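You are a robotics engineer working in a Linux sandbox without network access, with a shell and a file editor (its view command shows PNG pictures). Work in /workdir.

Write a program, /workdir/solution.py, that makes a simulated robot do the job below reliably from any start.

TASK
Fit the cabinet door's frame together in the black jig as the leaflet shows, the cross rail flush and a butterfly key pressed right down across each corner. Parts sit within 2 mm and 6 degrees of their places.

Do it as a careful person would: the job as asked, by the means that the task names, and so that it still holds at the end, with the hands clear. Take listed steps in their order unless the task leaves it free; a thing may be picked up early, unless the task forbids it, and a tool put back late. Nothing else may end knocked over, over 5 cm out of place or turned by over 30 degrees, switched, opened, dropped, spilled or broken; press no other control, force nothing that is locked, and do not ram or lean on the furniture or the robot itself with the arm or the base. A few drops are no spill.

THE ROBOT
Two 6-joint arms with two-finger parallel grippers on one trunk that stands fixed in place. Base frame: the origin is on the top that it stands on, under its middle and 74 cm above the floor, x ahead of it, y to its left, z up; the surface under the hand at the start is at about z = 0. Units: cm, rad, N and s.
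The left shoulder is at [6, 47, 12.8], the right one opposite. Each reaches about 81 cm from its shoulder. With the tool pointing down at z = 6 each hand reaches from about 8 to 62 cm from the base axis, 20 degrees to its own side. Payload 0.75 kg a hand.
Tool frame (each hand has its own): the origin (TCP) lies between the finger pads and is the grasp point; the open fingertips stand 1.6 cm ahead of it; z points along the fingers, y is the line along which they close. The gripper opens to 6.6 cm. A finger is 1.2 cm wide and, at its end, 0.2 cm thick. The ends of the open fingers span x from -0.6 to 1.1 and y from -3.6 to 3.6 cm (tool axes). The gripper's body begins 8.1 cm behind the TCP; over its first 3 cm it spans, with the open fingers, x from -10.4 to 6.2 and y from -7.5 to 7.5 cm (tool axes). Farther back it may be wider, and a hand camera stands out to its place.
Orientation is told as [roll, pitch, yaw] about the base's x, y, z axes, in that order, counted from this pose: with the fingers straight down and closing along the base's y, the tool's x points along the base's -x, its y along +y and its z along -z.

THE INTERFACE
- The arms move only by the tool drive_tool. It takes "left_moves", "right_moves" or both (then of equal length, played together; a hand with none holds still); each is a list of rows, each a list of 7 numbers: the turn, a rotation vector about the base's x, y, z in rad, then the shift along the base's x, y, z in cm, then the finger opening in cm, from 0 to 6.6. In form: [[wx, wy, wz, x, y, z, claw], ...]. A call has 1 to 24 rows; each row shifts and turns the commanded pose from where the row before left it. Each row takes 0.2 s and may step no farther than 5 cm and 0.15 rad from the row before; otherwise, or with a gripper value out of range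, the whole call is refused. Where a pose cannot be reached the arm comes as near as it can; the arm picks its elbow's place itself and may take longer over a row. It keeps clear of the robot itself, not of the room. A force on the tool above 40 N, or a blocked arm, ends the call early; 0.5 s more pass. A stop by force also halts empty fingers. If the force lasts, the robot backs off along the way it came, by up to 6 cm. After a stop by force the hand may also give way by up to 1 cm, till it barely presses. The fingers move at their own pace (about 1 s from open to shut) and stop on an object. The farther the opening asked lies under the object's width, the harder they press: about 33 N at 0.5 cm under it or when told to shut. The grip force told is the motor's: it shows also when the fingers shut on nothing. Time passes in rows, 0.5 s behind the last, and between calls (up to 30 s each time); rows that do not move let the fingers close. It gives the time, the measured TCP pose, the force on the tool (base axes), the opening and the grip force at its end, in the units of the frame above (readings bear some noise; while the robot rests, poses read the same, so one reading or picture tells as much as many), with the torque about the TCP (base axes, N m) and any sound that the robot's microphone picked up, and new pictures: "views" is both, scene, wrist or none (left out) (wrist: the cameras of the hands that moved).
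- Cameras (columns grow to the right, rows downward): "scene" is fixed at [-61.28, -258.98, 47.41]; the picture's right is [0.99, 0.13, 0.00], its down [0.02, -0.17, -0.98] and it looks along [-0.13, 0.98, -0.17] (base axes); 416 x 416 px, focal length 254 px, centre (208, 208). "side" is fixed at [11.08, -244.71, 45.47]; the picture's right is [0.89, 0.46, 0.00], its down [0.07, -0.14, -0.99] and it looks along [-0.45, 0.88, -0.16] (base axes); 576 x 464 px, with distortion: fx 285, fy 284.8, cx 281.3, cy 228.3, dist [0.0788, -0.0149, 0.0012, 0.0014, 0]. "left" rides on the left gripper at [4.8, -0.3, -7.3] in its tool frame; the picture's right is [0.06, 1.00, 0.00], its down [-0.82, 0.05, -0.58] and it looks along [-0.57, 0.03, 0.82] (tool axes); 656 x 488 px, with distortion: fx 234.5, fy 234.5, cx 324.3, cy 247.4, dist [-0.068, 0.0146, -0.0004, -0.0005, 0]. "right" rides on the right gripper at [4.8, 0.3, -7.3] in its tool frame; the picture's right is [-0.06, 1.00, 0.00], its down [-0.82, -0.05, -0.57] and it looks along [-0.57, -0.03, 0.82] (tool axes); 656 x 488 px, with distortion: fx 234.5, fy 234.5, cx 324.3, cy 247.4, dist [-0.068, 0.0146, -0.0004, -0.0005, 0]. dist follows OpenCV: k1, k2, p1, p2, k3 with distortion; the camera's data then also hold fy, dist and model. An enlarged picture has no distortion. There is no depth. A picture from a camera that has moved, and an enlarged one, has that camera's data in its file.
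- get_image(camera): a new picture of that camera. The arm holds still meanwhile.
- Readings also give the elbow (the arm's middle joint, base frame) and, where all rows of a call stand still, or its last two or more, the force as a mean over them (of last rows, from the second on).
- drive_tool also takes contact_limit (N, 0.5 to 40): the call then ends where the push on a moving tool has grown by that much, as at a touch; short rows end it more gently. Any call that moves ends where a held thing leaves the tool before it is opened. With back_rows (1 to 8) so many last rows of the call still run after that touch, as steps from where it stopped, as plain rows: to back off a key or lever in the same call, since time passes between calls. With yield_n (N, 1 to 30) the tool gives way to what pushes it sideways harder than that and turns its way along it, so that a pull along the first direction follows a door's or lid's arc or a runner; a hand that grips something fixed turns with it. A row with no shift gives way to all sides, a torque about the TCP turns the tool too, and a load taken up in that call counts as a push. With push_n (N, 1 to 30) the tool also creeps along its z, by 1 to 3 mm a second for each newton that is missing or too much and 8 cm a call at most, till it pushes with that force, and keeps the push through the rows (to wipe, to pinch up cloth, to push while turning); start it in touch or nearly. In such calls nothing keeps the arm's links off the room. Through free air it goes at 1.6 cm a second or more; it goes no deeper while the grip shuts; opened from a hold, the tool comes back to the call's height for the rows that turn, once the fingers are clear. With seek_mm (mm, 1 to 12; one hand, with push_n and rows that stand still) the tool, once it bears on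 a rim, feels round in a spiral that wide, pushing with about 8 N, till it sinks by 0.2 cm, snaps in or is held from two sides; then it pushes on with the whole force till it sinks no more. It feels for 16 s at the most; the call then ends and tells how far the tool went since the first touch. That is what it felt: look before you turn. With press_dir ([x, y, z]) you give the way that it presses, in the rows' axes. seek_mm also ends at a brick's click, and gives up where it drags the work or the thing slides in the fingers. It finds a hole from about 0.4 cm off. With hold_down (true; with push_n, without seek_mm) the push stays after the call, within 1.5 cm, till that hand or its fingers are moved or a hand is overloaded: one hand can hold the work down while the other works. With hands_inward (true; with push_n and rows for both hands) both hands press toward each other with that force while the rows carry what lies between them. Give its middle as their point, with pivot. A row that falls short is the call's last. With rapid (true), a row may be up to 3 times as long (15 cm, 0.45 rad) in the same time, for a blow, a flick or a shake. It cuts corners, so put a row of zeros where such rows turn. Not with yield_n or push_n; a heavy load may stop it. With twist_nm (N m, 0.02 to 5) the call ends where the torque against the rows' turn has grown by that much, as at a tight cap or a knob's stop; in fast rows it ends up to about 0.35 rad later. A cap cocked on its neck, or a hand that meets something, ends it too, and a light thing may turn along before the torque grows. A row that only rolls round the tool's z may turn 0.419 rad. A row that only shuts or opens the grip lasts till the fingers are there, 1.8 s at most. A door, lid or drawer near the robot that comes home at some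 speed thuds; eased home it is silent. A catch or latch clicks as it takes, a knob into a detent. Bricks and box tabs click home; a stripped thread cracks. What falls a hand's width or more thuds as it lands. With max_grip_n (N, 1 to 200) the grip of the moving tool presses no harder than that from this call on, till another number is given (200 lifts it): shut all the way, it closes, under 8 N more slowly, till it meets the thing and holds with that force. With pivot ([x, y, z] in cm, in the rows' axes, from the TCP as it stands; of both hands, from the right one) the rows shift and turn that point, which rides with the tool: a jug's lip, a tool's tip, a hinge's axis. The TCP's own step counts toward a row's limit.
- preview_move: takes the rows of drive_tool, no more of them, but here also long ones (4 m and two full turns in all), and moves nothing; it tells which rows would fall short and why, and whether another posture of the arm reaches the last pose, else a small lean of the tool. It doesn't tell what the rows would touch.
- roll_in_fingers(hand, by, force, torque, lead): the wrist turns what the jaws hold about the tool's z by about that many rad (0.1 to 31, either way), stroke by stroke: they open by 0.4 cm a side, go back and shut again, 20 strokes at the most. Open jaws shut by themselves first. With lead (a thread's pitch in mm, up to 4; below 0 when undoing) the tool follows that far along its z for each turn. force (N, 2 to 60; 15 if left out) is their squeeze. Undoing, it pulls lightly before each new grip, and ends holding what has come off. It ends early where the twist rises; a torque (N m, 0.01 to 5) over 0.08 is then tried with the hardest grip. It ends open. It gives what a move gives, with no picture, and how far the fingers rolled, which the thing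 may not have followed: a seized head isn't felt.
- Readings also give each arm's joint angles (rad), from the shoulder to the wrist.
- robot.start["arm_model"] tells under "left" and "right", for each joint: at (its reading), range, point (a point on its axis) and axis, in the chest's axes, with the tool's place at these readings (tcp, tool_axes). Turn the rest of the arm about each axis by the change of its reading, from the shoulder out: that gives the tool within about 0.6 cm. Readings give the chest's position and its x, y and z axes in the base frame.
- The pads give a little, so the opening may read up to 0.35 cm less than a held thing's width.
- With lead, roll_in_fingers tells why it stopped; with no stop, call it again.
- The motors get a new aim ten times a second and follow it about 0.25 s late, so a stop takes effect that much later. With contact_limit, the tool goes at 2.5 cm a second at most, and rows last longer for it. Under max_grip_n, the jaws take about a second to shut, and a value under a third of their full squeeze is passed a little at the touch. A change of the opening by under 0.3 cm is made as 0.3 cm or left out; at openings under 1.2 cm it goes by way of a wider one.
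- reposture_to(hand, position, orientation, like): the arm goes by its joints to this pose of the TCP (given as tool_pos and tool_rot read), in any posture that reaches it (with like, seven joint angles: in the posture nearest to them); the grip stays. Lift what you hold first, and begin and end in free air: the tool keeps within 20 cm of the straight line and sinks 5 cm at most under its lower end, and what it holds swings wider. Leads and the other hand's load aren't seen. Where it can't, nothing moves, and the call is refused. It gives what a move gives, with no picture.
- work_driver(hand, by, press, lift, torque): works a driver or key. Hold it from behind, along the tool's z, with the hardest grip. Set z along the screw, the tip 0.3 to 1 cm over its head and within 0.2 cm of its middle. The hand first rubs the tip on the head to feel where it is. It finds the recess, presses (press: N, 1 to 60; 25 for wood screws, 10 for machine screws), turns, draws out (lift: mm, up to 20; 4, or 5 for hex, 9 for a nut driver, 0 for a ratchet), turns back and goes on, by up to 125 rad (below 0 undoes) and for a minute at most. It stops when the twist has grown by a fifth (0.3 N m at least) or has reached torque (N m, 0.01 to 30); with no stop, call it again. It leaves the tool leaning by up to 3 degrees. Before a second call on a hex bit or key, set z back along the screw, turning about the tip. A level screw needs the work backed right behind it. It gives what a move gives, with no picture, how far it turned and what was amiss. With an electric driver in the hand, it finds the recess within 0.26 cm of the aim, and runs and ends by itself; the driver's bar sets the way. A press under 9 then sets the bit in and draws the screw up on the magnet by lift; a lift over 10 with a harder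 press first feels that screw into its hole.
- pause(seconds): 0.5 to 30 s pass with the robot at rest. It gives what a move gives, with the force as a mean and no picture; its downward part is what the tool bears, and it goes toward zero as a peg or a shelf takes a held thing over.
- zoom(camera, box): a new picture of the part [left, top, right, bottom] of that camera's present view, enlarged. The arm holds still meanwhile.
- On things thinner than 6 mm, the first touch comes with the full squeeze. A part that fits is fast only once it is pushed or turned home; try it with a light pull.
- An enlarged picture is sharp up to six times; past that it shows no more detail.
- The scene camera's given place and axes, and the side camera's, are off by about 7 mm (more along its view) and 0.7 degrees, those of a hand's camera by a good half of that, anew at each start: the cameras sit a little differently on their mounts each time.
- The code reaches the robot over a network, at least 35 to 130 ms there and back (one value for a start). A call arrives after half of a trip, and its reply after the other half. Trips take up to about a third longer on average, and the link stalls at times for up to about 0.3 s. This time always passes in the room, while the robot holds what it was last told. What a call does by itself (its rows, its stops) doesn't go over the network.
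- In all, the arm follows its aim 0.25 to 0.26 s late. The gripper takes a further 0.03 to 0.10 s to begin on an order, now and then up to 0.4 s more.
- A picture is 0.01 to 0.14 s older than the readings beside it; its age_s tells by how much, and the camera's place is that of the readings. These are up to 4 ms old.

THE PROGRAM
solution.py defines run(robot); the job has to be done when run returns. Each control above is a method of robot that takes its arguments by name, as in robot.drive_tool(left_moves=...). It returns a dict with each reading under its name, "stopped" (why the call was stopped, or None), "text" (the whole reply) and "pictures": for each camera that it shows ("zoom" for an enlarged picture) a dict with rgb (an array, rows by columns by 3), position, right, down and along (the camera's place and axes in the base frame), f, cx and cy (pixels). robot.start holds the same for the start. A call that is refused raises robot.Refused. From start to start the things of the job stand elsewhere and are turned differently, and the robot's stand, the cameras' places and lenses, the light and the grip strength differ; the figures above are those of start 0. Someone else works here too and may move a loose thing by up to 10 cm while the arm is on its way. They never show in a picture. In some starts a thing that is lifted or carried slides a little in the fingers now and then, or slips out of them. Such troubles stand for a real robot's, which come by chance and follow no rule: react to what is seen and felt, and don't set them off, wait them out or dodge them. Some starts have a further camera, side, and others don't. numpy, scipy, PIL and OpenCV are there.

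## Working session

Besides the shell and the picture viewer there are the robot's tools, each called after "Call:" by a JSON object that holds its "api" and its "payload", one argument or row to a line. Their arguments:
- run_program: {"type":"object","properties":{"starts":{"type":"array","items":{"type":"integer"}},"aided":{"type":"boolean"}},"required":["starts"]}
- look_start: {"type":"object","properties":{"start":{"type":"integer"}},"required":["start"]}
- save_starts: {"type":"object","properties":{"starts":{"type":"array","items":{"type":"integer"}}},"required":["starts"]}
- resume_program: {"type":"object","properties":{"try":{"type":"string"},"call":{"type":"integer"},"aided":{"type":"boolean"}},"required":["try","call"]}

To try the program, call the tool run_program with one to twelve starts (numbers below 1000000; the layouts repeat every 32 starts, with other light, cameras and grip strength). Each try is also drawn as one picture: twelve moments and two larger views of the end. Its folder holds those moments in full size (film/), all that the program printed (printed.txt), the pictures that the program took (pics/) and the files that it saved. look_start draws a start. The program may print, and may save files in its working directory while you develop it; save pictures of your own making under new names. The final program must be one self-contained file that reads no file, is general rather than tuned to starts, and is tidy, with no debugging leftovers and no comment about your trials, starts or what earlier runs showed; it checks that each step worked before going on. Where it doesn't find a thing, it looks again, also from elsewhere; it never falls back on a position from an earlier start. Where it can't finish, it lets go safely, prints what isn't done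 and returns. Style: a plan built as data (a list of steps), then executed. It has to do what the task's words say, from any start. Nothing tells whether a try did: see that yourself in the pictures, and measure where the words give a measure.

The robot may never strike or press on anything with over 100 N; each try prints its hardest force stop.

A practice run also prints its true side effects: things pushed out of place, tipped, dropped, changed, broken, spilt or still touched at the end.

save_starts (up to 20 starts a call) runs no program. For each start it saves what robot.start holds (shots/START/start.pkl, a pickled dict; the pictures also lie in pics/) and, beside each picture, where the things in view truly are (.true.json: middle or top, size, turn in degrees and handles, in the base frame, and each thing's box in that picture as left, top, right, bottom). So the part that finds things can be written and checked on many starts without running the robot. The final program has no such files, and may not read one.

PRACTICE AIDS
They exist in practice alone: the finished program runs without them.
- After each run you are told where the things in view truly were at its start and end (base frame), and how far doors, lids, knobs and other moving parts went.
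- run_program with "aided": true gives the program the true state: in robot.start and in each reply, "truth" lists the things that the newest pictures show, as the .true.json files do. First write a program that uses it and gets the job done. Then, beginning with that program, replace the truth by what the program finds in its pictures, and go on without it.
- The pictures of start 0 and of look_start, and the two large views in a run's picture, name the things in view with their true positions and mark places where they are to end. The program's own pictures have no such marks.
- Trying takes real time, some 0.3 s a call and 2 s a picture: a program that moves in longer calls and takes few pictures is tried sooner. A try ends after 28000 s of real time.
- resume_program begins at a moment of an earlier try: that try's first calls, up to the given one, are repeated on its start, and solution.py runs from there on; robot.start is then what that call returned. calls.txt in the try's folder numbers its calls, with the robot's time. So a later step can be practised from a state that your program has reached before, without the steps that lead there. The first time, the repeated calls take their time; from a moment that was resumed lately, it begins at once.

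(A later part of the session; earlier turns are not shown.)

```bash
cd /workdir && cat src/e_fitting.py src/f_plan.py
```

```text
# -------------------------------------------------------------------------------------- fitting

class Joiner(Bench):
    """Takes the parts to their places."""

    def __init__(self, robot):
        super().__init__(robot)
        self.load, self.span = None, 0  # the part that is held, in the tool's frame, and its width

    # Picking up

    def locate(self, arm, part):
        views, screens = [arm.look()], [*JIG.blocks, *self.part_blocks(part)]
        seen, *shifted = (
            fit(part.kind.shape, part.frame @ pose((shift, 0, 0)), views, (1, 1, 0.3, 0.02, 0.02, 0.1),
                (1.2, 0.8, 0.5, 0.3, 0.2, 0.1), screens) for shift in (0, 2.2, -2.2, 4.4, -4.4))
        if seen.score < max(0.65, *((other.score - 0.15) * (other.count > 40) for other in shifted)):
            raise Trouble(f"the {part.kind.name} is no longer where it was")
        part.frame = seen.frame

    def holds(self, arm):
        return arm.opening == 0 and abs(arm.width - self.span + 0.1) < 0.3

    def take(self, move):
        arm, part, kind, held = move.arm, move.part, move.part.kind, inv(move.grasp)
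        clear = kind.shape.height + 0.5 - kind.grip_height
        arm.opening, self.handled = move.span + 1.4, None
        self.travel(arm, raised(part.frame, clear + 3) @ move.grasp)
        self.locate(arm, part)
        arm.close_in(raised(part.frame, clear), held)
        arm.lower(raised(part.frame, clear), held, 0.3, 3)
        self.locate(arm, part)
        arm.lower(raised(part.frame, clear), held, 0.3, 3)
        arm.lower(part.frame, held, 0.15, 3)
        self.handled, self.span = part, move.span
        arm.grip(0)
        if not self.holds(arm):
            raise Trouble(f"the fingers have missed the {kind.name}")
        self.loose.remove(part)
        self.load = Part(kind, held)
        arm.lift(max(HOVER - part.frame[2, 3], 3))
        self.measure_load(arm)

    # Measuring

    def measure_load(self, arm, also=()):
        """Find how the load sits in the fingers. Gives the views, which show the points also."""
        kind, views = self.load.kind, [arm.look()]
        if not self.holds(arm):
            raise Trouble(f"the {kind.name} has slipped out")
        start, margin = views[0].tool @ self.load.frame, 0.25
        if kind is KEY:
            around = apply(start, box((-2, 2), (-1.4, 1.4), (-0.8, 2.2)))
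            views.append(arm.zoom(views[0], np.vstack([around, *also])))
            margin = -0.1  # its ends, right at the pads, tell how far off it is
        kept = fit(kind.shape, start, views[-1:], kind.slack, (0.12, 0.1, 0.07), margin=margin)
        kept.score += 0.04
        slid = [fit(kind.shape, raised(start, -way), views[-1:], kind.slack,
                    (0.5, 0.3, 0.2, 0.1, 0.07), margin=margin) for way in (0, 0.5)]
        seen = max(kept, *slid, key=lambda seen: seen.score)
        self.load.frame = inv(views[0].tool) @ seen.frame
        return views

    def gauge(self, arm, slot, goal):
        """Measure the load and its place from one pose of the camera. Gives that place."""
        views = self.measure_load(arm, apply(goal, box((-2.5, 2.5), (-2.5, 2.5), [1.2])))
        own = Part(self.load.kind, views[0].tool @ self.load.frame).blocks
        jig = fit(JIG, np.eye(4), views[:1], (0.12, 0.12, 0.12, 0.004, 0.004, 0.004),
                  (0.5, 0.3, 0.2, 0.1), own + self.part_blocks()).frame
        if not slot.sits_in:
            return jig @ goal
        ends = apply(goal, np.outer((1, -1), (slot.kind.shape.points[:, 0].max(), 0, 0)))
        for holder in slot.sits_in:
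            part = self.fitted[holder]
            seen = fit(part.kind.shape, jig @ part.frame, views, (0.1, 0.1, 0.05, 0.003, 0.003, 0.005),
                       (0.3, 0.2, 0.15, 0.08), own + JIG.blocks + self.part_blocks(part))
            end = norm(apply(inv(holder.frame), ends)[:, :2] * (1, 0.5), axis=1).argmin()
            ends[end] = apply(seen.frame @ inv(holder.frame), ends[end])[0]
        along = ends[0] - ends[1]
        return level(*ends.mean(0), np.arctan2(along[1], along[0]))

    # Putting down

    def settle(self, arm, kind, held, place, approach, home):
        """Lower a frame that rides on the tool to its place, wiggling it where it catches. Tells
        whether it has come to bear within home of it."""
        lever = 0.7 * kind.shape.points[:, 0].max()
        stations = [place @ pose((0, y, z)) for y, z in approach]
        arm.close_in(stations[0], held)
        for station in stations:
            arm.lower(station, held, 0.08 if station is stations[-1] else 0.15, lever)
        arm.pushed, wiggles, stalls = min(arm.pushed, 0.2), 0, 0
        for _ in range(40):
            miss = arm.miss(place, held)
            low = -miss[2] < np.interp(wiggles, (2, 8), home)
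            if low and (arm.pushed > 0.3 or arm.push > 4):
                return True
            if -miss[2] < approach[-1][1] - 0.65:
                arm.trim /= 2
            if low or arm.push < 3.5:
                arm.creep(miss, max(0.25, 2 * arm.give))
            elif stalls < 12:
                way = yaw_of(place) + kind.tight_way + 1.2 * (wiggles - wiggles // 3)
                wiggle = np.array([np.cos(way), np.sin(way), 0, 0, 0, 0])
                if wiggles % 3 == 2:
                    wiggle = np.array([0, 0, 0, 0, 0, 1 / max(lever, 4)])
                arm.creep(miss, 1.2 * arm.give * (arm.push < 10), min(0.25 + 0.04 * stalls, 0.6) * wiggle)
                wiggles += 1
                stalls += arm.miss(place, held)[2] < miss[2] + 0.15
            else:
                break
        return False

    def carry_to(self, arm, goal):
        self.travel(arm, hovering(goal) @ inv(self.load.frame), self.load)

    def let_go(self, arm):
        """Open the fingers and draw them up."""
        self.handled.frame = arm.tool() @ self.load.frame
        arm.grip(self.span + 1.2)
        self.load = None
        arm.lift(3.5)

    def set_down(self, arm, goal):
        self.carry_to(arm, goal)
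        self.measure_load(arm)
        self.settle(arm, self.load.kind, self.load.frame, goal, ((0, 0.8),), (0.3, 0.6))
        self.let_go(arm)
        part = self.handled
        part.frame = level(*part.frame[:2, 3], goal[2, 3], yaw_of(part.frame))
        self.loose.append(part)

    def seat(self, arm, slot, goal):
        kind = slot.kind
        for _ in range(4):
            self.carry_to(arm, goal)
            place = self.gauge(arm, slot, goal)
            if self.settle(arm, kind, self.load.frame, place, kind.approach, kind.home):
                self.let_go(arm)
                self.fitted[slot] = Part(kind, goal)
                return place
            arm.lift(2.5)
        raise Trouble(f"the {slot.name} does not go in")

    def press(self, arm, kind, place, grasp):
        """Press a part right down with the fingertips, one to either side of its middle."""
        tool, opening = place @ grasp, kind.grips[0][1] / 2 + 0.1
        tips = apply(tool, np.vstack([finger_corners(opening, side)[:4] for side in (1, -1)]))
        contact = np.average(tips, axis=0, weights=np.exp((tips[:, 2].min() - tips[:, 2]) / 0.03))
        tool[:3, 3] += place[:3, 3] + UP * kind.shape.height - contact
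        held, over = inv(tool) @ place, raised(place, kind.proud + 0.2)
        arm.grip(opening)
        arm.close_in(over, held)
        arm.lower(over, held, 0.2, 1)
        for _ in range(14):
            if arm.push < 18:
                arm.creep(arm.miss(place, held), np.clip(5 * arm.give, 0.3, 0.7))
        arm.lift(3)

    # Checking

    def inspect(self, arm, slots):
        """Measure the fitted parts anew, and strike out those of slots that are not in place."""
        arm.opening = OPEN
        for yaw in (0, 0.7, -0.7):
            middle = np.mean([slot.frame[:3, 3] for slot in slots], axis=0)
            views = self.pair_of_views(arm, middle / 2 + (-3, 0, 1), 21, yaw)
            confirmed = [slot for slot in self.fitted if self.confirm(slot, views)]
            slots = [slot for slot in slots if slot not in confirmed]
            if not slots:
                return
        for slot in slots:
            self.handled = self.fitted.pop(slot)
        raise Trouble(f"the {slots[-1].name} is not in its place")

    def confirm(self, slot, views):
        part, shape = self.fitted[slot], slot.kind.shape
        if min(view.shows(part.points[shape.on_top]).mean() for view in views) < 0.5:
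            return False
        near, far = (fit(shape, part.frame, views, (0.2, 0.2, 0.4, 0.04, 0.04, 0.02), radii,
                         [*JIG.blocks, *self.part_blocks(part)])
                     for radii in ((0.3, 0.2, 0.1), (1.2, 0.8, 0.5, 0.3, 0.2, 0.1)))
        seen = far if far.score > near.score + 0.05 else near
        if seen.score < 0.6 or not slot.has(Part(slot.kind, seen.frame)):
            return False
        part.frame = level(*seen.frame[:2, 3], slot.frame[2, 3], yaw_of(seen.frame))
        return True

    # Steps

    def install(self, slot):
        for part in self.loose:
            if slot.has(part, slot.kind.proud):
                return self.finish(slot, part)
        for _ in range(3):
            move = self.choose(slot)
            self.take(move)
            if slot.has(Part(slot.kind, move.goal)):
                place = self.seat(move.arm, slot, move.goal)
                if slot.kind.proud:
                    self.press(move.arm, slot.kind, place, move.grasp)
                return self.inspect(move.arm, [slot])
            self.set_down(move.arm, move.goal)
        raise Trouble(f"the {slot.kind.name} stays out of reach")

    def finish(self, slot, part):
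        """Go on with a part that is found to have entered its place."""
        self.loose.remove(part)
        self.fitted[slot] = Part(part.kind, slot.frame)
        grasps, over = grasps_of(part.kind, part.kind.grips[0][0])[0], raised(slot.frame, THICKNESS)
        costs = np.array([self.grasp_costs(arm, grasps, over, 2) for arm in self.arms])
        hand, grasp = np.unravel_index(costs.argmin(), costs.shape)
        arm = self.arms[hand]
        if part.kind.proud:
            self.travel(arm, hovering(slot.frame) @ grasps[grasp])
            self.press(arm, part.kind, slot.frame, grasps[grasp])
        self.inspect(arm, [slot])

    def check_all(self):
        self.inspect(self.working[0], list(self.fitted))

    def free_hands(self):
        """Lay down what is held, open the fingers and raise them."""
        for arm in self.working:
            arm.mishaps.append(arm.tool())
            arm.take_command()
            if self.load:
                self.handled.frame = arm.tool() @ self.load.frame
                entered = any(slot.has(self.handled, slot.kind.proud) for slot in SLOTS)
                if self.holds(arm) and not entered:
                    self.put_away(arm)
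            self.load = None
            arm.grip(max(arm.opening, min(arm.width + 1.2, OPEN)))
            arm.lift(np.clip(10 - arm.tool()[2, 3], 0, 6))
            arm.opening = OPEN

    def put_away(self, arm):
        """Lay the load on a free spot of the table, or failing that on whatever is under it."""
        part, grasps = self.handled, inv(self.load.frame)[None]
        arm.lift(2)
        for frame in self.free_spots(part, [part.frame[:3, 3], arm.shoulder]):
            if self.grasp_costs(arm, grasps, frame, self.span + 1.2)[0] < 2.5:
                with contextlib.suppress(NoWay):
                    return self.set_down(arm, frame)
        for _ in range(60):
            if arm.push < 6:
                arm.creep(np.zeros(6), 0.4)
        self.let_go(arm)

    def clear_hands(self):
        for arm in self.working:
            self.park(arm)


# ----------------------------------------------------------------------------------------- plan

@dataclass(eq=False)
class Step:
    name: str
    action: object  # a method of Joiner
    slot: Slot = None


FREE_HANDS = Step("free the hands", Joiner.free_hands)
SURVEY = Step("look over the table", Joiner.survey)
CLEAR_HANDS = Step("take the hands clear", Joiner.clear_hands)
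PLAN = [
    FREE_HANDS,
    Step("find the jig", Joiner.find_jig),
    SURVEY,
    *(Step(f"fit the {slot.name}", Joiner.install, slot) for slot in SLOTS),
    Step("check the whole frame", Joiner.check_all),
    CLEAR_HANDS,
]
MOST_SETBACKS = 4  # in any one step


def run(robot):
    """Work through the plan. After a setback, free the hands, look again and carry on."""
    joiner, done, setbacks = Joiner(robot), set(), dict.fromkeys(PLAN, 0)

    def to_do():
        return [step for step in PLAN if step not in done and step.slot not in joiner.fitted]

    while to_do() and setbacks[to_do()[0]] < MOST_SETBACKS:
        step = to_do()[0]
        try:
            if step.slot:
                step.action(joiner, step.slot)
            else:
                step.action(joiner)
                done.add(step)
        except (Trouble, robot.Refused) as trouble:
            print(f"Setback in '{step.name}': {trouble}")
            setbacks[step] += 1
            done -= {FREE_HANDS, SURVEY}
    if not to_do():
        print("The frame is fitted together.")
        return
    print("Not done:", "; ".join(step.name for step in to_do() if step not in (FREE_HANDS, SURVEY)))
    for step in (FREE_HANDS, CLEAR_HANDS):
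        with contextlib.suppress(Trouble, robot.Refused):
            step.action(joiner)
```

```bash
cd /workdir && cat src/debug.py tmp/main.py tmp/replay.py tmp/p1.py; cat tmp/layouts.txt | head -40
```

```text
# ======================================================================== development only
import pickle as _pickle, time as _time, traceback as _tb
np.set_printoptions(precision=3, suppress=True, linewidth=200)
class Recorder:
    def __init__(s, robot):
        s.r = robot; s.start = robot.start; s.Refused = robot.Refused; s.log = []; s.n = 0; s.truth = {}
    def __getattr__(s, name):
        def call(**kw):
            r = getattr(s.r, name)(**kw); s.n += 1
            q = {k: v for k, v in r.items() if k != 'pictures'}
            q['pictures'] = {c: {k: v for k, v in p.items() if k != 'rgb'} for c, p in (r.get('pictures') or {}).items()}
            s.log.append((name, kw, q))
            if r.get('stopped'): _long('  [%d] STOPPED' % s.n, r['stopped'])
            elif 'out of reach' in r.get('text', '') or 'short' in r.get('text', ''): print('  [%d] TEXT' % s.n, [l for l in r['text'].split('\n') if 'reach' in l or 'short' in l])
            return r
        return call
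NOTES = []
_view_init = View.__init__
def _vi(self, arm, picture):
    _view_init(self, arm, picture); self.n = getattr(arm.robot, 'n', 0); self.cam = 'zoom' if 'dist' not in picture else arm.side
    self.meta = {k: v for k, v in picture.items() if k != 'rgb'}
View.__init__ = _vi
def _freeze(v): return dict(n=v.n, cam=v.cam, side=v.arm.side, joints=v.joints, width=v.width, tool=v.tool, camera=v.camera, meta=v.meta)
_fit = fit
def fit(shape, start, views, spread, radii, screens=(), margin=0.25):
    f = _fit(shape, start, views, spread, radii, screens, margin)
    if spread[3] != 0.2: NOTES.append(('fit', shape_name(shape), start, [_freeze(v) for v in views], spread, radii, list(screens), f.frame, f.score, f.count))
    return f
def shape_name(s):
    for k, v in globals().items():
        if v is s and k.isupper(): return k
        if hasattr(v, 'shape') and getattr(v, 'shape') is s and k.isupper(): return k
_run = run
def run(robot):
    rec = Recorder(robot); t = _time.time(); REC[:] = [rec]
    try: _run(rec)
    except Exception: _tb.print_exc(file=__import__('sys').stdout)
    finally:
        print('calls', rec.n, 'real %.0f s, cpu %.0f s' % (_time.time() - t, _time.process_time()))
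        _pickle.dump(dict(start={k: v for k, v in rec.start.items() if k != 'pictures'}, log=rec.log, notes=NOTES, first=rec.n - len(rec.log)), open('log.pkl', 'wb'))
def checkpoint(label, state):
    import io
    class P(_pickle.Pickler):
        def persistent_id(s, o):
            if type(o) is Recorder: return 'robot'
            if isinstance(o, type) and globals().get(o.__name__) is o and o.__module__ == __name__: return ('class', o.__name__)
            for i, k in enumerate(KINDS):
                if o is k: return ('kind', i)
            for i, k in enumerate(SLOTS):
                if o is k: return ('slot', i)
    f = io.BytesIO(); P(f, 1).dump(state); n = REC[0].n
    open('state_%d.pkl' % n, 'wb').write(f.getvalue()); print('== checkpoint', label, 'call', n)
def restore(robot, run, n):
    import glob
    class U(_pickle.Unpickler):
        def persistent_load(s, p): return robot if p == 'robot' else globals()[p[1]] if p[0] == 'class' else (KINDS if p[0] == 'kind' else SLOTS)[p[1]]
    robot.n = n
    return U(open(glob.glob('/workdir/runs/%s*/state_%d.pkl' % (run, n))[0], 'rb')).load()
REC = []
def true_parts(robot, arm):
    """Truth of the last pictures, in the base frame."""
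    for _, _, r in robot.log[::-1]:
        t = r.get('truth')
        if t: return t['things'] if isinstance(t, dict) else t
def _wrap(cls, name, before=None, after=None):
    f = getattr(cls, name)
    def g(self, *a, **k):
        x = before(self, *a, **k) if before else None
        r = f(self, *a, **k)
        if after: after(self, r, x, *a, **k)
        return r
    g.__name__ = name; setattr(cls, name, g)
def _n(): return REC[0].n if REC else 0
def _f(v, d=2): return ' '.join('%.*f' % (d, x) for x in v)
LONG = []
def _long(*a): LONG.append(' '.join(map(str, a))); open('long.txt', 'a').write(LONG[-1] + '\n')
def _short(*a): print(*a); _long(*a)
def _lastfits(k): return ' '.join('%s%.2f/%d' % (n[1][0], n[8], n[9]) for n in NOTES[k:])
_checkpoint = checkpoint
def checkpoint(label, state):
    import io, contextlib
    with contextlib.redirect_stdout(io.StringIO()): _checkpoint(label, state)
    _long('== checkpoint', label, _n())
if REC is not None:
    _wrap(Bench, 'survey', None, lambda s, r, x: (_short('[%d] survey' % _n(), ''.join(p.kind.name[0] for p in s.loose), 'tall', len(s.fixed) - 14, 'cal', [len(a.sightings) for a in s.arms])))
    _wrap(Joiner, 'install', lambda s, slot: checkpoint(slot.name, s))
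    _wrap(Bench, 'choose', None, lambda s, m, x, slot: _long('[%d]' % _n(), slot.name, m.arm.side, 'cost %.1f lean %.2f spot %.1f' % (m.cost, tilt_of(m.grasp @ DOWN), (m.grasp @ pose(TIP))[0, 3]), 'RELAY ' + _f(m.goal[:3, 3], 0) if not slot.has(Part(slot.kind, m.goal)) else ''))
    _wrap(Joiner, 'locate', lambda s, a, p: (len(NOTES), p.frame), lambda s, r, x, a, p: _long('  [%d] locate' % _n(), _lastfits(x[0]).split()[0], _f(step_between(x[1], p.frame)[[0, 1, 2, 5]])))
    _wrap(Joiner, 'measure_load', lambda s, *a: (len(NOTES), s.load.frame), lambda s, r, x, a, *k: _long('  [%d] load' % _n(), 'w', a.width, _lastfits(x[0]), _f(untwist(inv(x[1]) @ s.load.frame), 3)))
    _wrap(Joiner, 'gauge', lambda s, *a: len(NOTES), lambda s, r, x, a, slot, goal: (_long('  [%d] gauge' % _n(), _lastfits(x + 3), _f(untwist(inv(goal) @ r), 3)), checkpoint('gauge', (s, a, slot, goal, r))))
    TRACE = []
    def _creep(s, r, x, miss, sink, wiggle=None): TRACE.append((s.tool(), s.push, wiggle is not None))
    _wrap(Arm, 'creep', None, _creep)
    def _settled(s, r, x, arm, kind, held, place, *a):
        at = [untwist(inv(place) @ t @ held) for t, _, _ in TRACE]
        _long('  [%d] settle' % _n(), r, 'n', len(TRACE), 'wig', sum(t[2] for t in TRACE), ' '.join('%.1f,%.1f,%.1f%s(%.0f)' % (*u[:3] * 10, '*' * t[2], t[1]) for u, t in list(zip(at, TRACE))[-8:]), _f(at[-1][3:] * 1000, 0), 'F', _f(REC[0].log[-1][2][arm.side + '_contact_force'], 0))
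        print('%s%d/%d%s' % (kind.name[0], len(TRACE), sum(t[2] for t in TRACE), '' if r else '!'), end=' ')
    _wrap(Joiner, 'settle', lambda *a, **k: TRACE.clear(), _settled)
    def _conf(s, r, x, slot, views):
        if len(NOTES) == x: return _long('  [%d] confirm' % _n(), slot.name, 'unseen')
        n = NOTES[-1] if NOTES[-1][8] > NOTES[-2][8] + .05 else NOTES[-2]
        e = min((untwist(inv(slot.frame @ level(0, 0, 0, t)) @ n[7]) for t in slot.kind.turns), key=lambda e: abs(e[5]))
        if not r or slot is list(s.fitted)[-1] or len(s.fitted) == 9: _long('  [%d] confirm' % _n(), slot.name, r, _lastfits(x), _f(e[:3]), _f(e[3:], 3))
        if not r: print('?' + slot.kind.name[0], end=' ')
    _wrap(Joiner, 'confirm', lambda *a: len(NOTES), _conf)
    _wrap(Joiner, 'free_hands', lambda s: _n() and checkpoint('setback', s))
    _wrap(Bench, 'search', lambda s, *a: (checkpoint('search', (s, *a)), _time.process_time())[1], lambda s, r, x, kind, spot, yaw: _long('  [%d] search' % _n(), kind.name, _f(spot, 0), 'cpu %.0f' % (_time.process_time() - x), ' | '.join(_f(untwist(p.frame)[:3], 1) + ' t%.2f' % tilt_of(p.frame) for p in s.loose if p.kind is kind)))
    def print(*a, **k):
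        import builtins
        if str(a[0]).startswith('Setback'): a = ('[%d] ' % _n() + a[0][:110],); _long(*a)
        builtins.print(*a, **k)
    for _st in PLAN: _st.action = getattr(Joiner, _st.action.__name__)


def run(robot):
    import pickle, re
    b = Bench(robot); rng = np.random.default_rng(0); out = []
    for arm in b.arms: arm.take_command()
    arm = b.arms[1]; b.go(b.arms[0], b.arms[0].origin @ pose((25, 65, 32)) @ DOWN); b.go(arm, pose((32, -47, 20)) @ DOWN)
    while len(out) < 420:
        near = len(out) < 300
        r, a = (rng.uniform(10.5, 19), rng.uniform(-2, 2)) if near else (rng.uniform(4, 16), rng.uniform(-1.7, 0.3))
        spot = np.array([6, -47] if near else [0, 0]) + r * np.array([np.cos(a), np.sin(a)])
        goal = level(*spot, rng.choice([1.0, 1.0, 6.0]), rng.uniform(-np.pi, np.pi)) @ pose(turn=(0, rng.uniform(-.8, .8), 0)) @ DOWN @ pose(-TIP)
        P = apply(goal, hand_points(4.4)); gap = gap_to(ROBOT_BLOCKS, P).min()
        q, play = arm.solve(goal)
        if play < 0.05 or not -4.5 < gap < 2.5 or P[:, 2].min() < 0.2: continue
        away = unit((goal[:3, 3] - ([6, -47, 0] if near else [0, 0, 0])) * (1, 1, 0))
        via = pose(away * 6 + UP * 6) @ goal
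        qv = arm.solve(via)[0]
        tools = np.array([*arm.chain(np.linspace(arm.aim, qv, 5))[0], goal])
        rows = [[*map(float, np.roll(s, 3)), 4.4] for s in step_between(tools[:-1], tools[1:])]
        t = robot.preview_move(right_moves=rows)['text']
        out.append((goal, q, gap, t))
        if len(out) < 4: print(gap, t[:400])
    pickle.dump(out, open('prev.pkl', 'wb'))
"""replay.py RUN: feed a logged run's replies to the program, to catch crashes"""
import sys,os; sys.path[:0]=['tmp']
from lg import *; import solution as S
L=load(sys.argv[1]); st=dict(L['start']); st['pictures']=pickle.load(open('shots/%d/start.pkl'%(int(L['dir'].split('start')[1])%32),'rb'))['pictures']
files={k:os.path.abspath(v) for k,v in L['file'].items()}
class R:
    start=st; i=-1
    class Refused(Exception): pass
    def __getattr__(s,name):
        def call(**kw):
            log=L['log']
            if name in('get_image','zoom'):
                s.i=next((j for j in range(s.i+1,len(log)) if log[j][0]==name),None)
                if s.i is None: print('END OF LOG'); os._exit(0)
                r=dict(log[s.i][2]); r['pictures']={c:dict(p,rgb=np.array(Image.open(files[s.i+1]).convert('RGB'))) for c,p in r['pictures'].items()}
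                if name=='get_image' and kw['camera'] not in r['pictures']: print('OUT OF STEP at',s.i); sys.stdout.flush(); os._exit(0)
                return r
            if s.i+1<len(log) and log[s.i+1][0] not in('get_image','zoom'): s.i+=1
            return next(log[j][2] for j in range(s.i,-1,-1) if log[j][0] not in('get_image','zoom'))
        return call
os.makedirs('tmp/replay',exist_ok=True); os.chdir('tmp/replay'); os.system('rm -f *'); S.run(R())
import sys; sys.path[:0]=['tmp']
from lg import *; import solution as S, json, glob, time
nm={'long maple rail':S.RAIL,'short maple side':S.SIDE,'walnut cross rail':S.CROSS,'walnut butterfly key':S.KEY}
def bench(s):
    R=type('R',(),dict(start=pickle.load(open(f'shots/{s}/start.pkl','rb'))))
    n={}
    for f in glob.glob(f'shots/{s}/pics/*.true.json'):
        for t in json.load(open(f))['things']: n[t['name'],tuple(t['centre'])]=t
    T=list(n.values()); sl=[t for t in T if 'new sanding' in t['name']]; lf=([t for t in T if 'door leaflet' in t['name']]+[0])[0] or dict(centre=np.array(sl[0]['centre'])+(30,-50,0),yaw=-90)
    j=np.array(sl[0]['centre'][:2])+(5,-48.5) if sl else np.array(lf['centre'][:2])-(25,0)
    J=S.level(*j,1.2,0); B=S.inv(J); b=S.Bench(R)
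    for a in b.arms: a.base=B
    wedge = S.block([(x, y, z) for x, z in ((-1, 0), (12.5, 27), (20, 0)) for y in (-22.5, 22.5)])
    b.fixed=[S.TABLE,*S.JIG.blocks,wedge@S.inv(B@S.level(*lf['centre'][:2],0,np.radians(lf['yaw']+90))@S.pose((-9.65,0,0))),S.upright(S.octagon(3.4),0,8)@S.inv(S.level(-5,48.5,-1.2,0))]
    b.loose=[S.Part(nm[t['name']],B@S.level(*t['centre'][:2],0,np.radians(t['yaw']))) for t in T if t['name'] in nm]
    return b,j
SANDER=[S.block(S.box((-8,13),(55,78),(-1.2,7.6)))]
if __name__=='__main__':
  for s in map(int,sys.argv[1:]):
    b,j=bench(s); out=[]; t=time.time(); sg=9
    for slot in S.SLOTS:
        if not [p for p in b.loose if p.kind is slot.kind]: out.append('none'); continue
        for k in range(3):
            try: m=b.choose(slot)
            except S.Trouble: out.append('FAIL'); b.loose.remove([p for p in b.loose if p.kind is slot.kind][0]); break
            lean=S.tilt_of(m.grasp@S.DOWN); fin=slot.has(S.Part(slot.kind,m.goal))
            sg=min(sg,S.gap_to(SANDER,S.apply(m.part.frame@m.grasp,S.hand_points(5))).min())
            out.append('%s%s%.1f%s'%('' if fin else '~' if m.goal[2,3]<-1 else '^',m.arm.side[0].upper(),m.cost,'/'*int(round(lean/.15))))
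            m.part.frame=m.goal
            if fin: b.loose.remove(m.part); b.fitted[slot]=m.part; break
    print(s,j.round(),'%.0fs'%(time.time()-t),'sander %.1f'%sg,' '.join(out),flush=True)
0 ['scene', 'right', 'left', 'side'] L [28.7, 1.85, 21.32] R [33.21, -25.3, 21.62]
     cabinet door leaflet [62.0, -3.3, 13.3] [42.0, 19.3, 26.5] -89.0 0
     long maple rail [34.6, 17.5, 0.9] [25.8, 4.0, 1.8] 175.0 0
     long maple rail [37.6, 25.2, 0.9] [25.8, 4.0, 1.8] 1.0 0
     short maple side [28.0, -26.0, 0.9] [18.8, 4.0, 1.8] -5.0 0
     short maple side [39.4, -33.7, 0.9] [18.8, 4.0, 1.8] 172.0 0
     walnut butterfly key [22.2, -44.6, 1.0] [3.0, 1.7, 2.0] 51.0 0
     walnut butterfly key [25.3, -38.2, 1.0] [3.0, 1.7, 2.0] 110.0 0
     walnut butterfly key [35.6, -47.4, 1.0] [3.0, 1.7, 2.0] 120.0 0
     walnut butterfly key [43.2, -39.6, 1.0] [3.0, 1.7, 2.0] 5.0 0
     walnut cross rail [28.7, 37.5, 0.9] [14.9, 2.6, 1.8] 178.0 0
1 ['scene', 'right', 'left', 'side'] L [33.01, 12.34, 21.47] R [35.13, -22.56, 21.53]
     cabinet door leaflet [56.5, -5.5, 13.3] [42.0, 19.3, 26.5] -91.0 0
     long maple rail [34.0, 27.9, 0.9] [25.8, 4.0, 1.8] -6.0 0
     long maple rail [39.8, 20.1, 0.9] [25.8, 4.0, 1.8] -1.0 0
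     new sanding sleeve [26.0, 48.5, 3.8] [4.4, 4.4, 7.6] -90.0 0
     short maple side [24.5, -20.0, 0.9] [18.8, 4.0, 1.8] 0.0 0
     short maple side [28.2, -29.2, 0.9] [18.8, 4.0, 1.8] -171.0 0
     walnut butterfly key [13.9, -27.9, 1.0] [3.0, 1.7, 2.0] -71.0 0
     walnut butterfly key [32.2, -37.0, 1.0] [3.0, 1.7, 2.0] -12.0 0
     walnut butterfly key [43.3, -36.5, 1.0] [3.0, 1.7, 2.0] 79.0 0
     walnut butterfly key [49.8, -34.0, 1.0] [3.0, 1.7, 2.0] -1.0 0
     walnut cross rail [39.7, 37.7, 0.9] [14.9, 2.6, 1.8] -26.0 0
2 ['scene', 'right', 'left', 'side'] L [28.74, -0.14, 21.28] R [27.64, -40.62, 24.13]
     cabinet door leaflet [61.7, -27.1, 13.3] [42.0, 19.3, 26.5] -87.0 0
     long maple rail [21.4, 5.0, 0.9] [25.8, 4.0, 1.8] -162.0 0
     long maple rail [27.1, -5.9, 0.9] [25.8, 4.0, 1.8] 0.0 0
     new sanding sleeve [31.0, 23.5, 3.8] [4.4, 4.4, 7.6] -90.0 0
     short maple side [13.0, -66.7, 0.9] [18.8, 4.0, 1.8] 167.0 0
     short maple side [15.5, -28.2, 0.9] [18.8, 4.0, 1.8] -121.0 0
     walnut butterfly key [16.2, -55.3, 1.0] [3.0, 1.7, 2.0] 68.0 0
     walnut butterfly key [33.4, -54.3, 1.0] [3.0, 1.7, 2.0] 80.0 0
     walnut butterfly key [45.1, -46.2, 1.0] [3.0, 1.7, 2.0] -95.0 0
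     walnut butterfly key [51.8, -69.8, 1.0] [3.0, 1.7, 2.0] -156.0 0
     walnut cross rail [45.0, 12.9, 0.9] [14.9, 2.6, 1.8] 149.0 0
     worn sanding sleeve [38.0, 41.0, 12.4] [4.4, 4.4, 7.6] -90.0 0
3 ['scene', 'right', 'left', 'side'] L [33.81, 9.8, 21.41] R [35.54, -21.68, 21.52]
     cabinet door leaflet [57.1, -1.7, 13.3] [42.0, 19.3, 26.5] -92.0 0
     long maple rail [31.5, 21.5, 0.9] [25.8, 4.0, 1.8] 0.0 0
     long maple rail [38.6, 28.5, 0.9] [25.8, 4.0, 1.8] 1.0 0
```

Call:
{"api": "run_program", "payload": {
  "starts": [7],
  "aided": true
}}

```text
start 7: the program ran to its end; ended at 48 s after 425 calls; force stops 0; side effects: none; picture: runs/042_start7/film.png
truly, at the start (base frame, cm): long maple rail middle [29.2, 19.5, 0.9], turned -1.0 degrees; long maple rail middle [25.2, 28.2, 0.9], turned 170.0 degrees; short maple side middle [18.5, -22.6, 0.9], turned 87.0 degrees; short maple side middle [58.7, -40.2, 0.9], turned -95.0 degrees; walnut cross rail middle [49.9, 34.9, 0.9], turned -171.0 degrees; walnut butterfly key middle [19.3, -46.2, 1.0], turned 51.0 degrees; walnut butterfly key middle [24.4, -38.5, 1.0], turned 96.0 degrees; walnut butterfly key middle [36.2, -35.8, 1.0], turned 139.0 degrees; walnut butterfly key middle [35.9, -30.2, 1.0], turned 161.0 degrees; cabinet door leaflet middle [60.7, -4.8, 13.3], turned -90.0 degrees
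truly, at the end (base frame, cm): long maple rail middle [29.2, 19.5, 0.9], turned -1.0 degrees; long maple rail middle [25.2, 28.2, 0.9], turned 170.0 degrees; short maple side middle [18.5, -22.6, 0.9], turned 87.0 degrees; short maple side middle [58.7, -40.2, 0.9], turned -95.0 degrees; walnut cross rail middle [49.9, 34.9, 0.9], turned -171.0 degrees; walnut butterfly key middle [19.3, -46.2, 1.0], turned 51.0 degrees; walnut butterfly key middle [24.4, -38.5, 1.0], turned 96.0 degrees; walnut butterfly key middle [36.2, -35.8, 1.0], turned 139.0 degrees; walnut butterfly key middle [35.9, -30.2, 1.0], turned 161.0 degrees; worn sanding sleeve middle [38.0, 61.0, 12.4], turned -90.0 degrees; new sanding sleeve middle [31.0, 43.5, 3.8], turned -90.0 degrees; blue scrap tray middle [34.0, 83.5, 1.8], turned -90.0 degrees; maple guide bar middle [29.5, -87.0, 0.9], turned 0.0 degrees
about the base axes)"]
  [326] TEXT ["right hand would fall short: row 5 (row 5: the arm would meet the robot's body; short by 5.2 cm and 0.0 rad; no clear posture reaches the last pose from here)"]
  [341] TEXT ["right hand would fall short: row 5 (row 5: the arm would meet the robot's body; short by 0.9 cm and 0.0 rad; no clear posture reaches the last pose from here)"]
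  [351] TEXT ["right hand would fall short: row 5 (row 5: the arm would meet the robot's body; short by 0.5 cm and 0.0 rad; no clear posture reaches the last pose from here; it does with the tool turned by [-0.052, 0.244, -0.087] rad about the base axes)"]
  [358] TEXT ["right hand would fall short: row 5 (row 5: the arm would meet the robot's body; short by 1.6 cm and 0.0 rad; no clear posture reaches the last pose from here)"]
  [362] TEXT ["right hand would fall short: row 5 (row 5: the arm would meet the robot's body; short by 6.1 cm and 0.0 rad; no clear posture reaches the last pose from here)"]
  [370] TEXT ["right hand would fall short: row 5 (row 5: the arm would meet the robot's body; short by 1.5 cm and 0.0 rad; no clear posture reaches the last pose from here)"]
  [381] TEXT ["right hand would fall short: row 5 (row 5: the arm would meet the robot's body; short by 1.6 cm and 0.0 rad; no clear posture reaches the last pose from here)"]
  [382] TEXT ["right hand would fall short: row 5 (row 5: the arm would meet the robot's body; short by 2.4 cm and 0.0 rad; no clear posture reaches the last pose from here)"]
  [401] TEXT ["right hand would fall short: row 5 (row 5: the arm would meet the robot's body; short by 4.8 cm and 0.0 rad; no clear posture reaches the last pose from here)"]
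  [403] TEXT ["right hand would fall short: row 5 (row 5: the arm would meet the robot's body; short by 1.5 cm and 0.0 rad; no clear posture reaches the last pose from here)"]
  [405] TEXT ["right hand would fall short: row 5 (row 5: the arm would meet the robot's body; short by 1.0 cm and 0.0 rad; no clear posture reaches the last pose from here)"]
  [415] TEXT ["right hand would fall short: row 5 (row 5: the arm would meet the robot's body; short by 0.5 cm and 0.0 rad; no clear posture reaches the last pose from here; it does with the tool turned by [-0.209, 0.14, 0.017] rad about the base axes)"]
  [420] TEXT ["right hand would fall short: row 5 (row 5: the arm would meet the robot's body; short by 4.8 cm and 0.0 rad; no clear posture reaches the last pose from here)"]
calls 425 real 42 s, cpu 3 s
```

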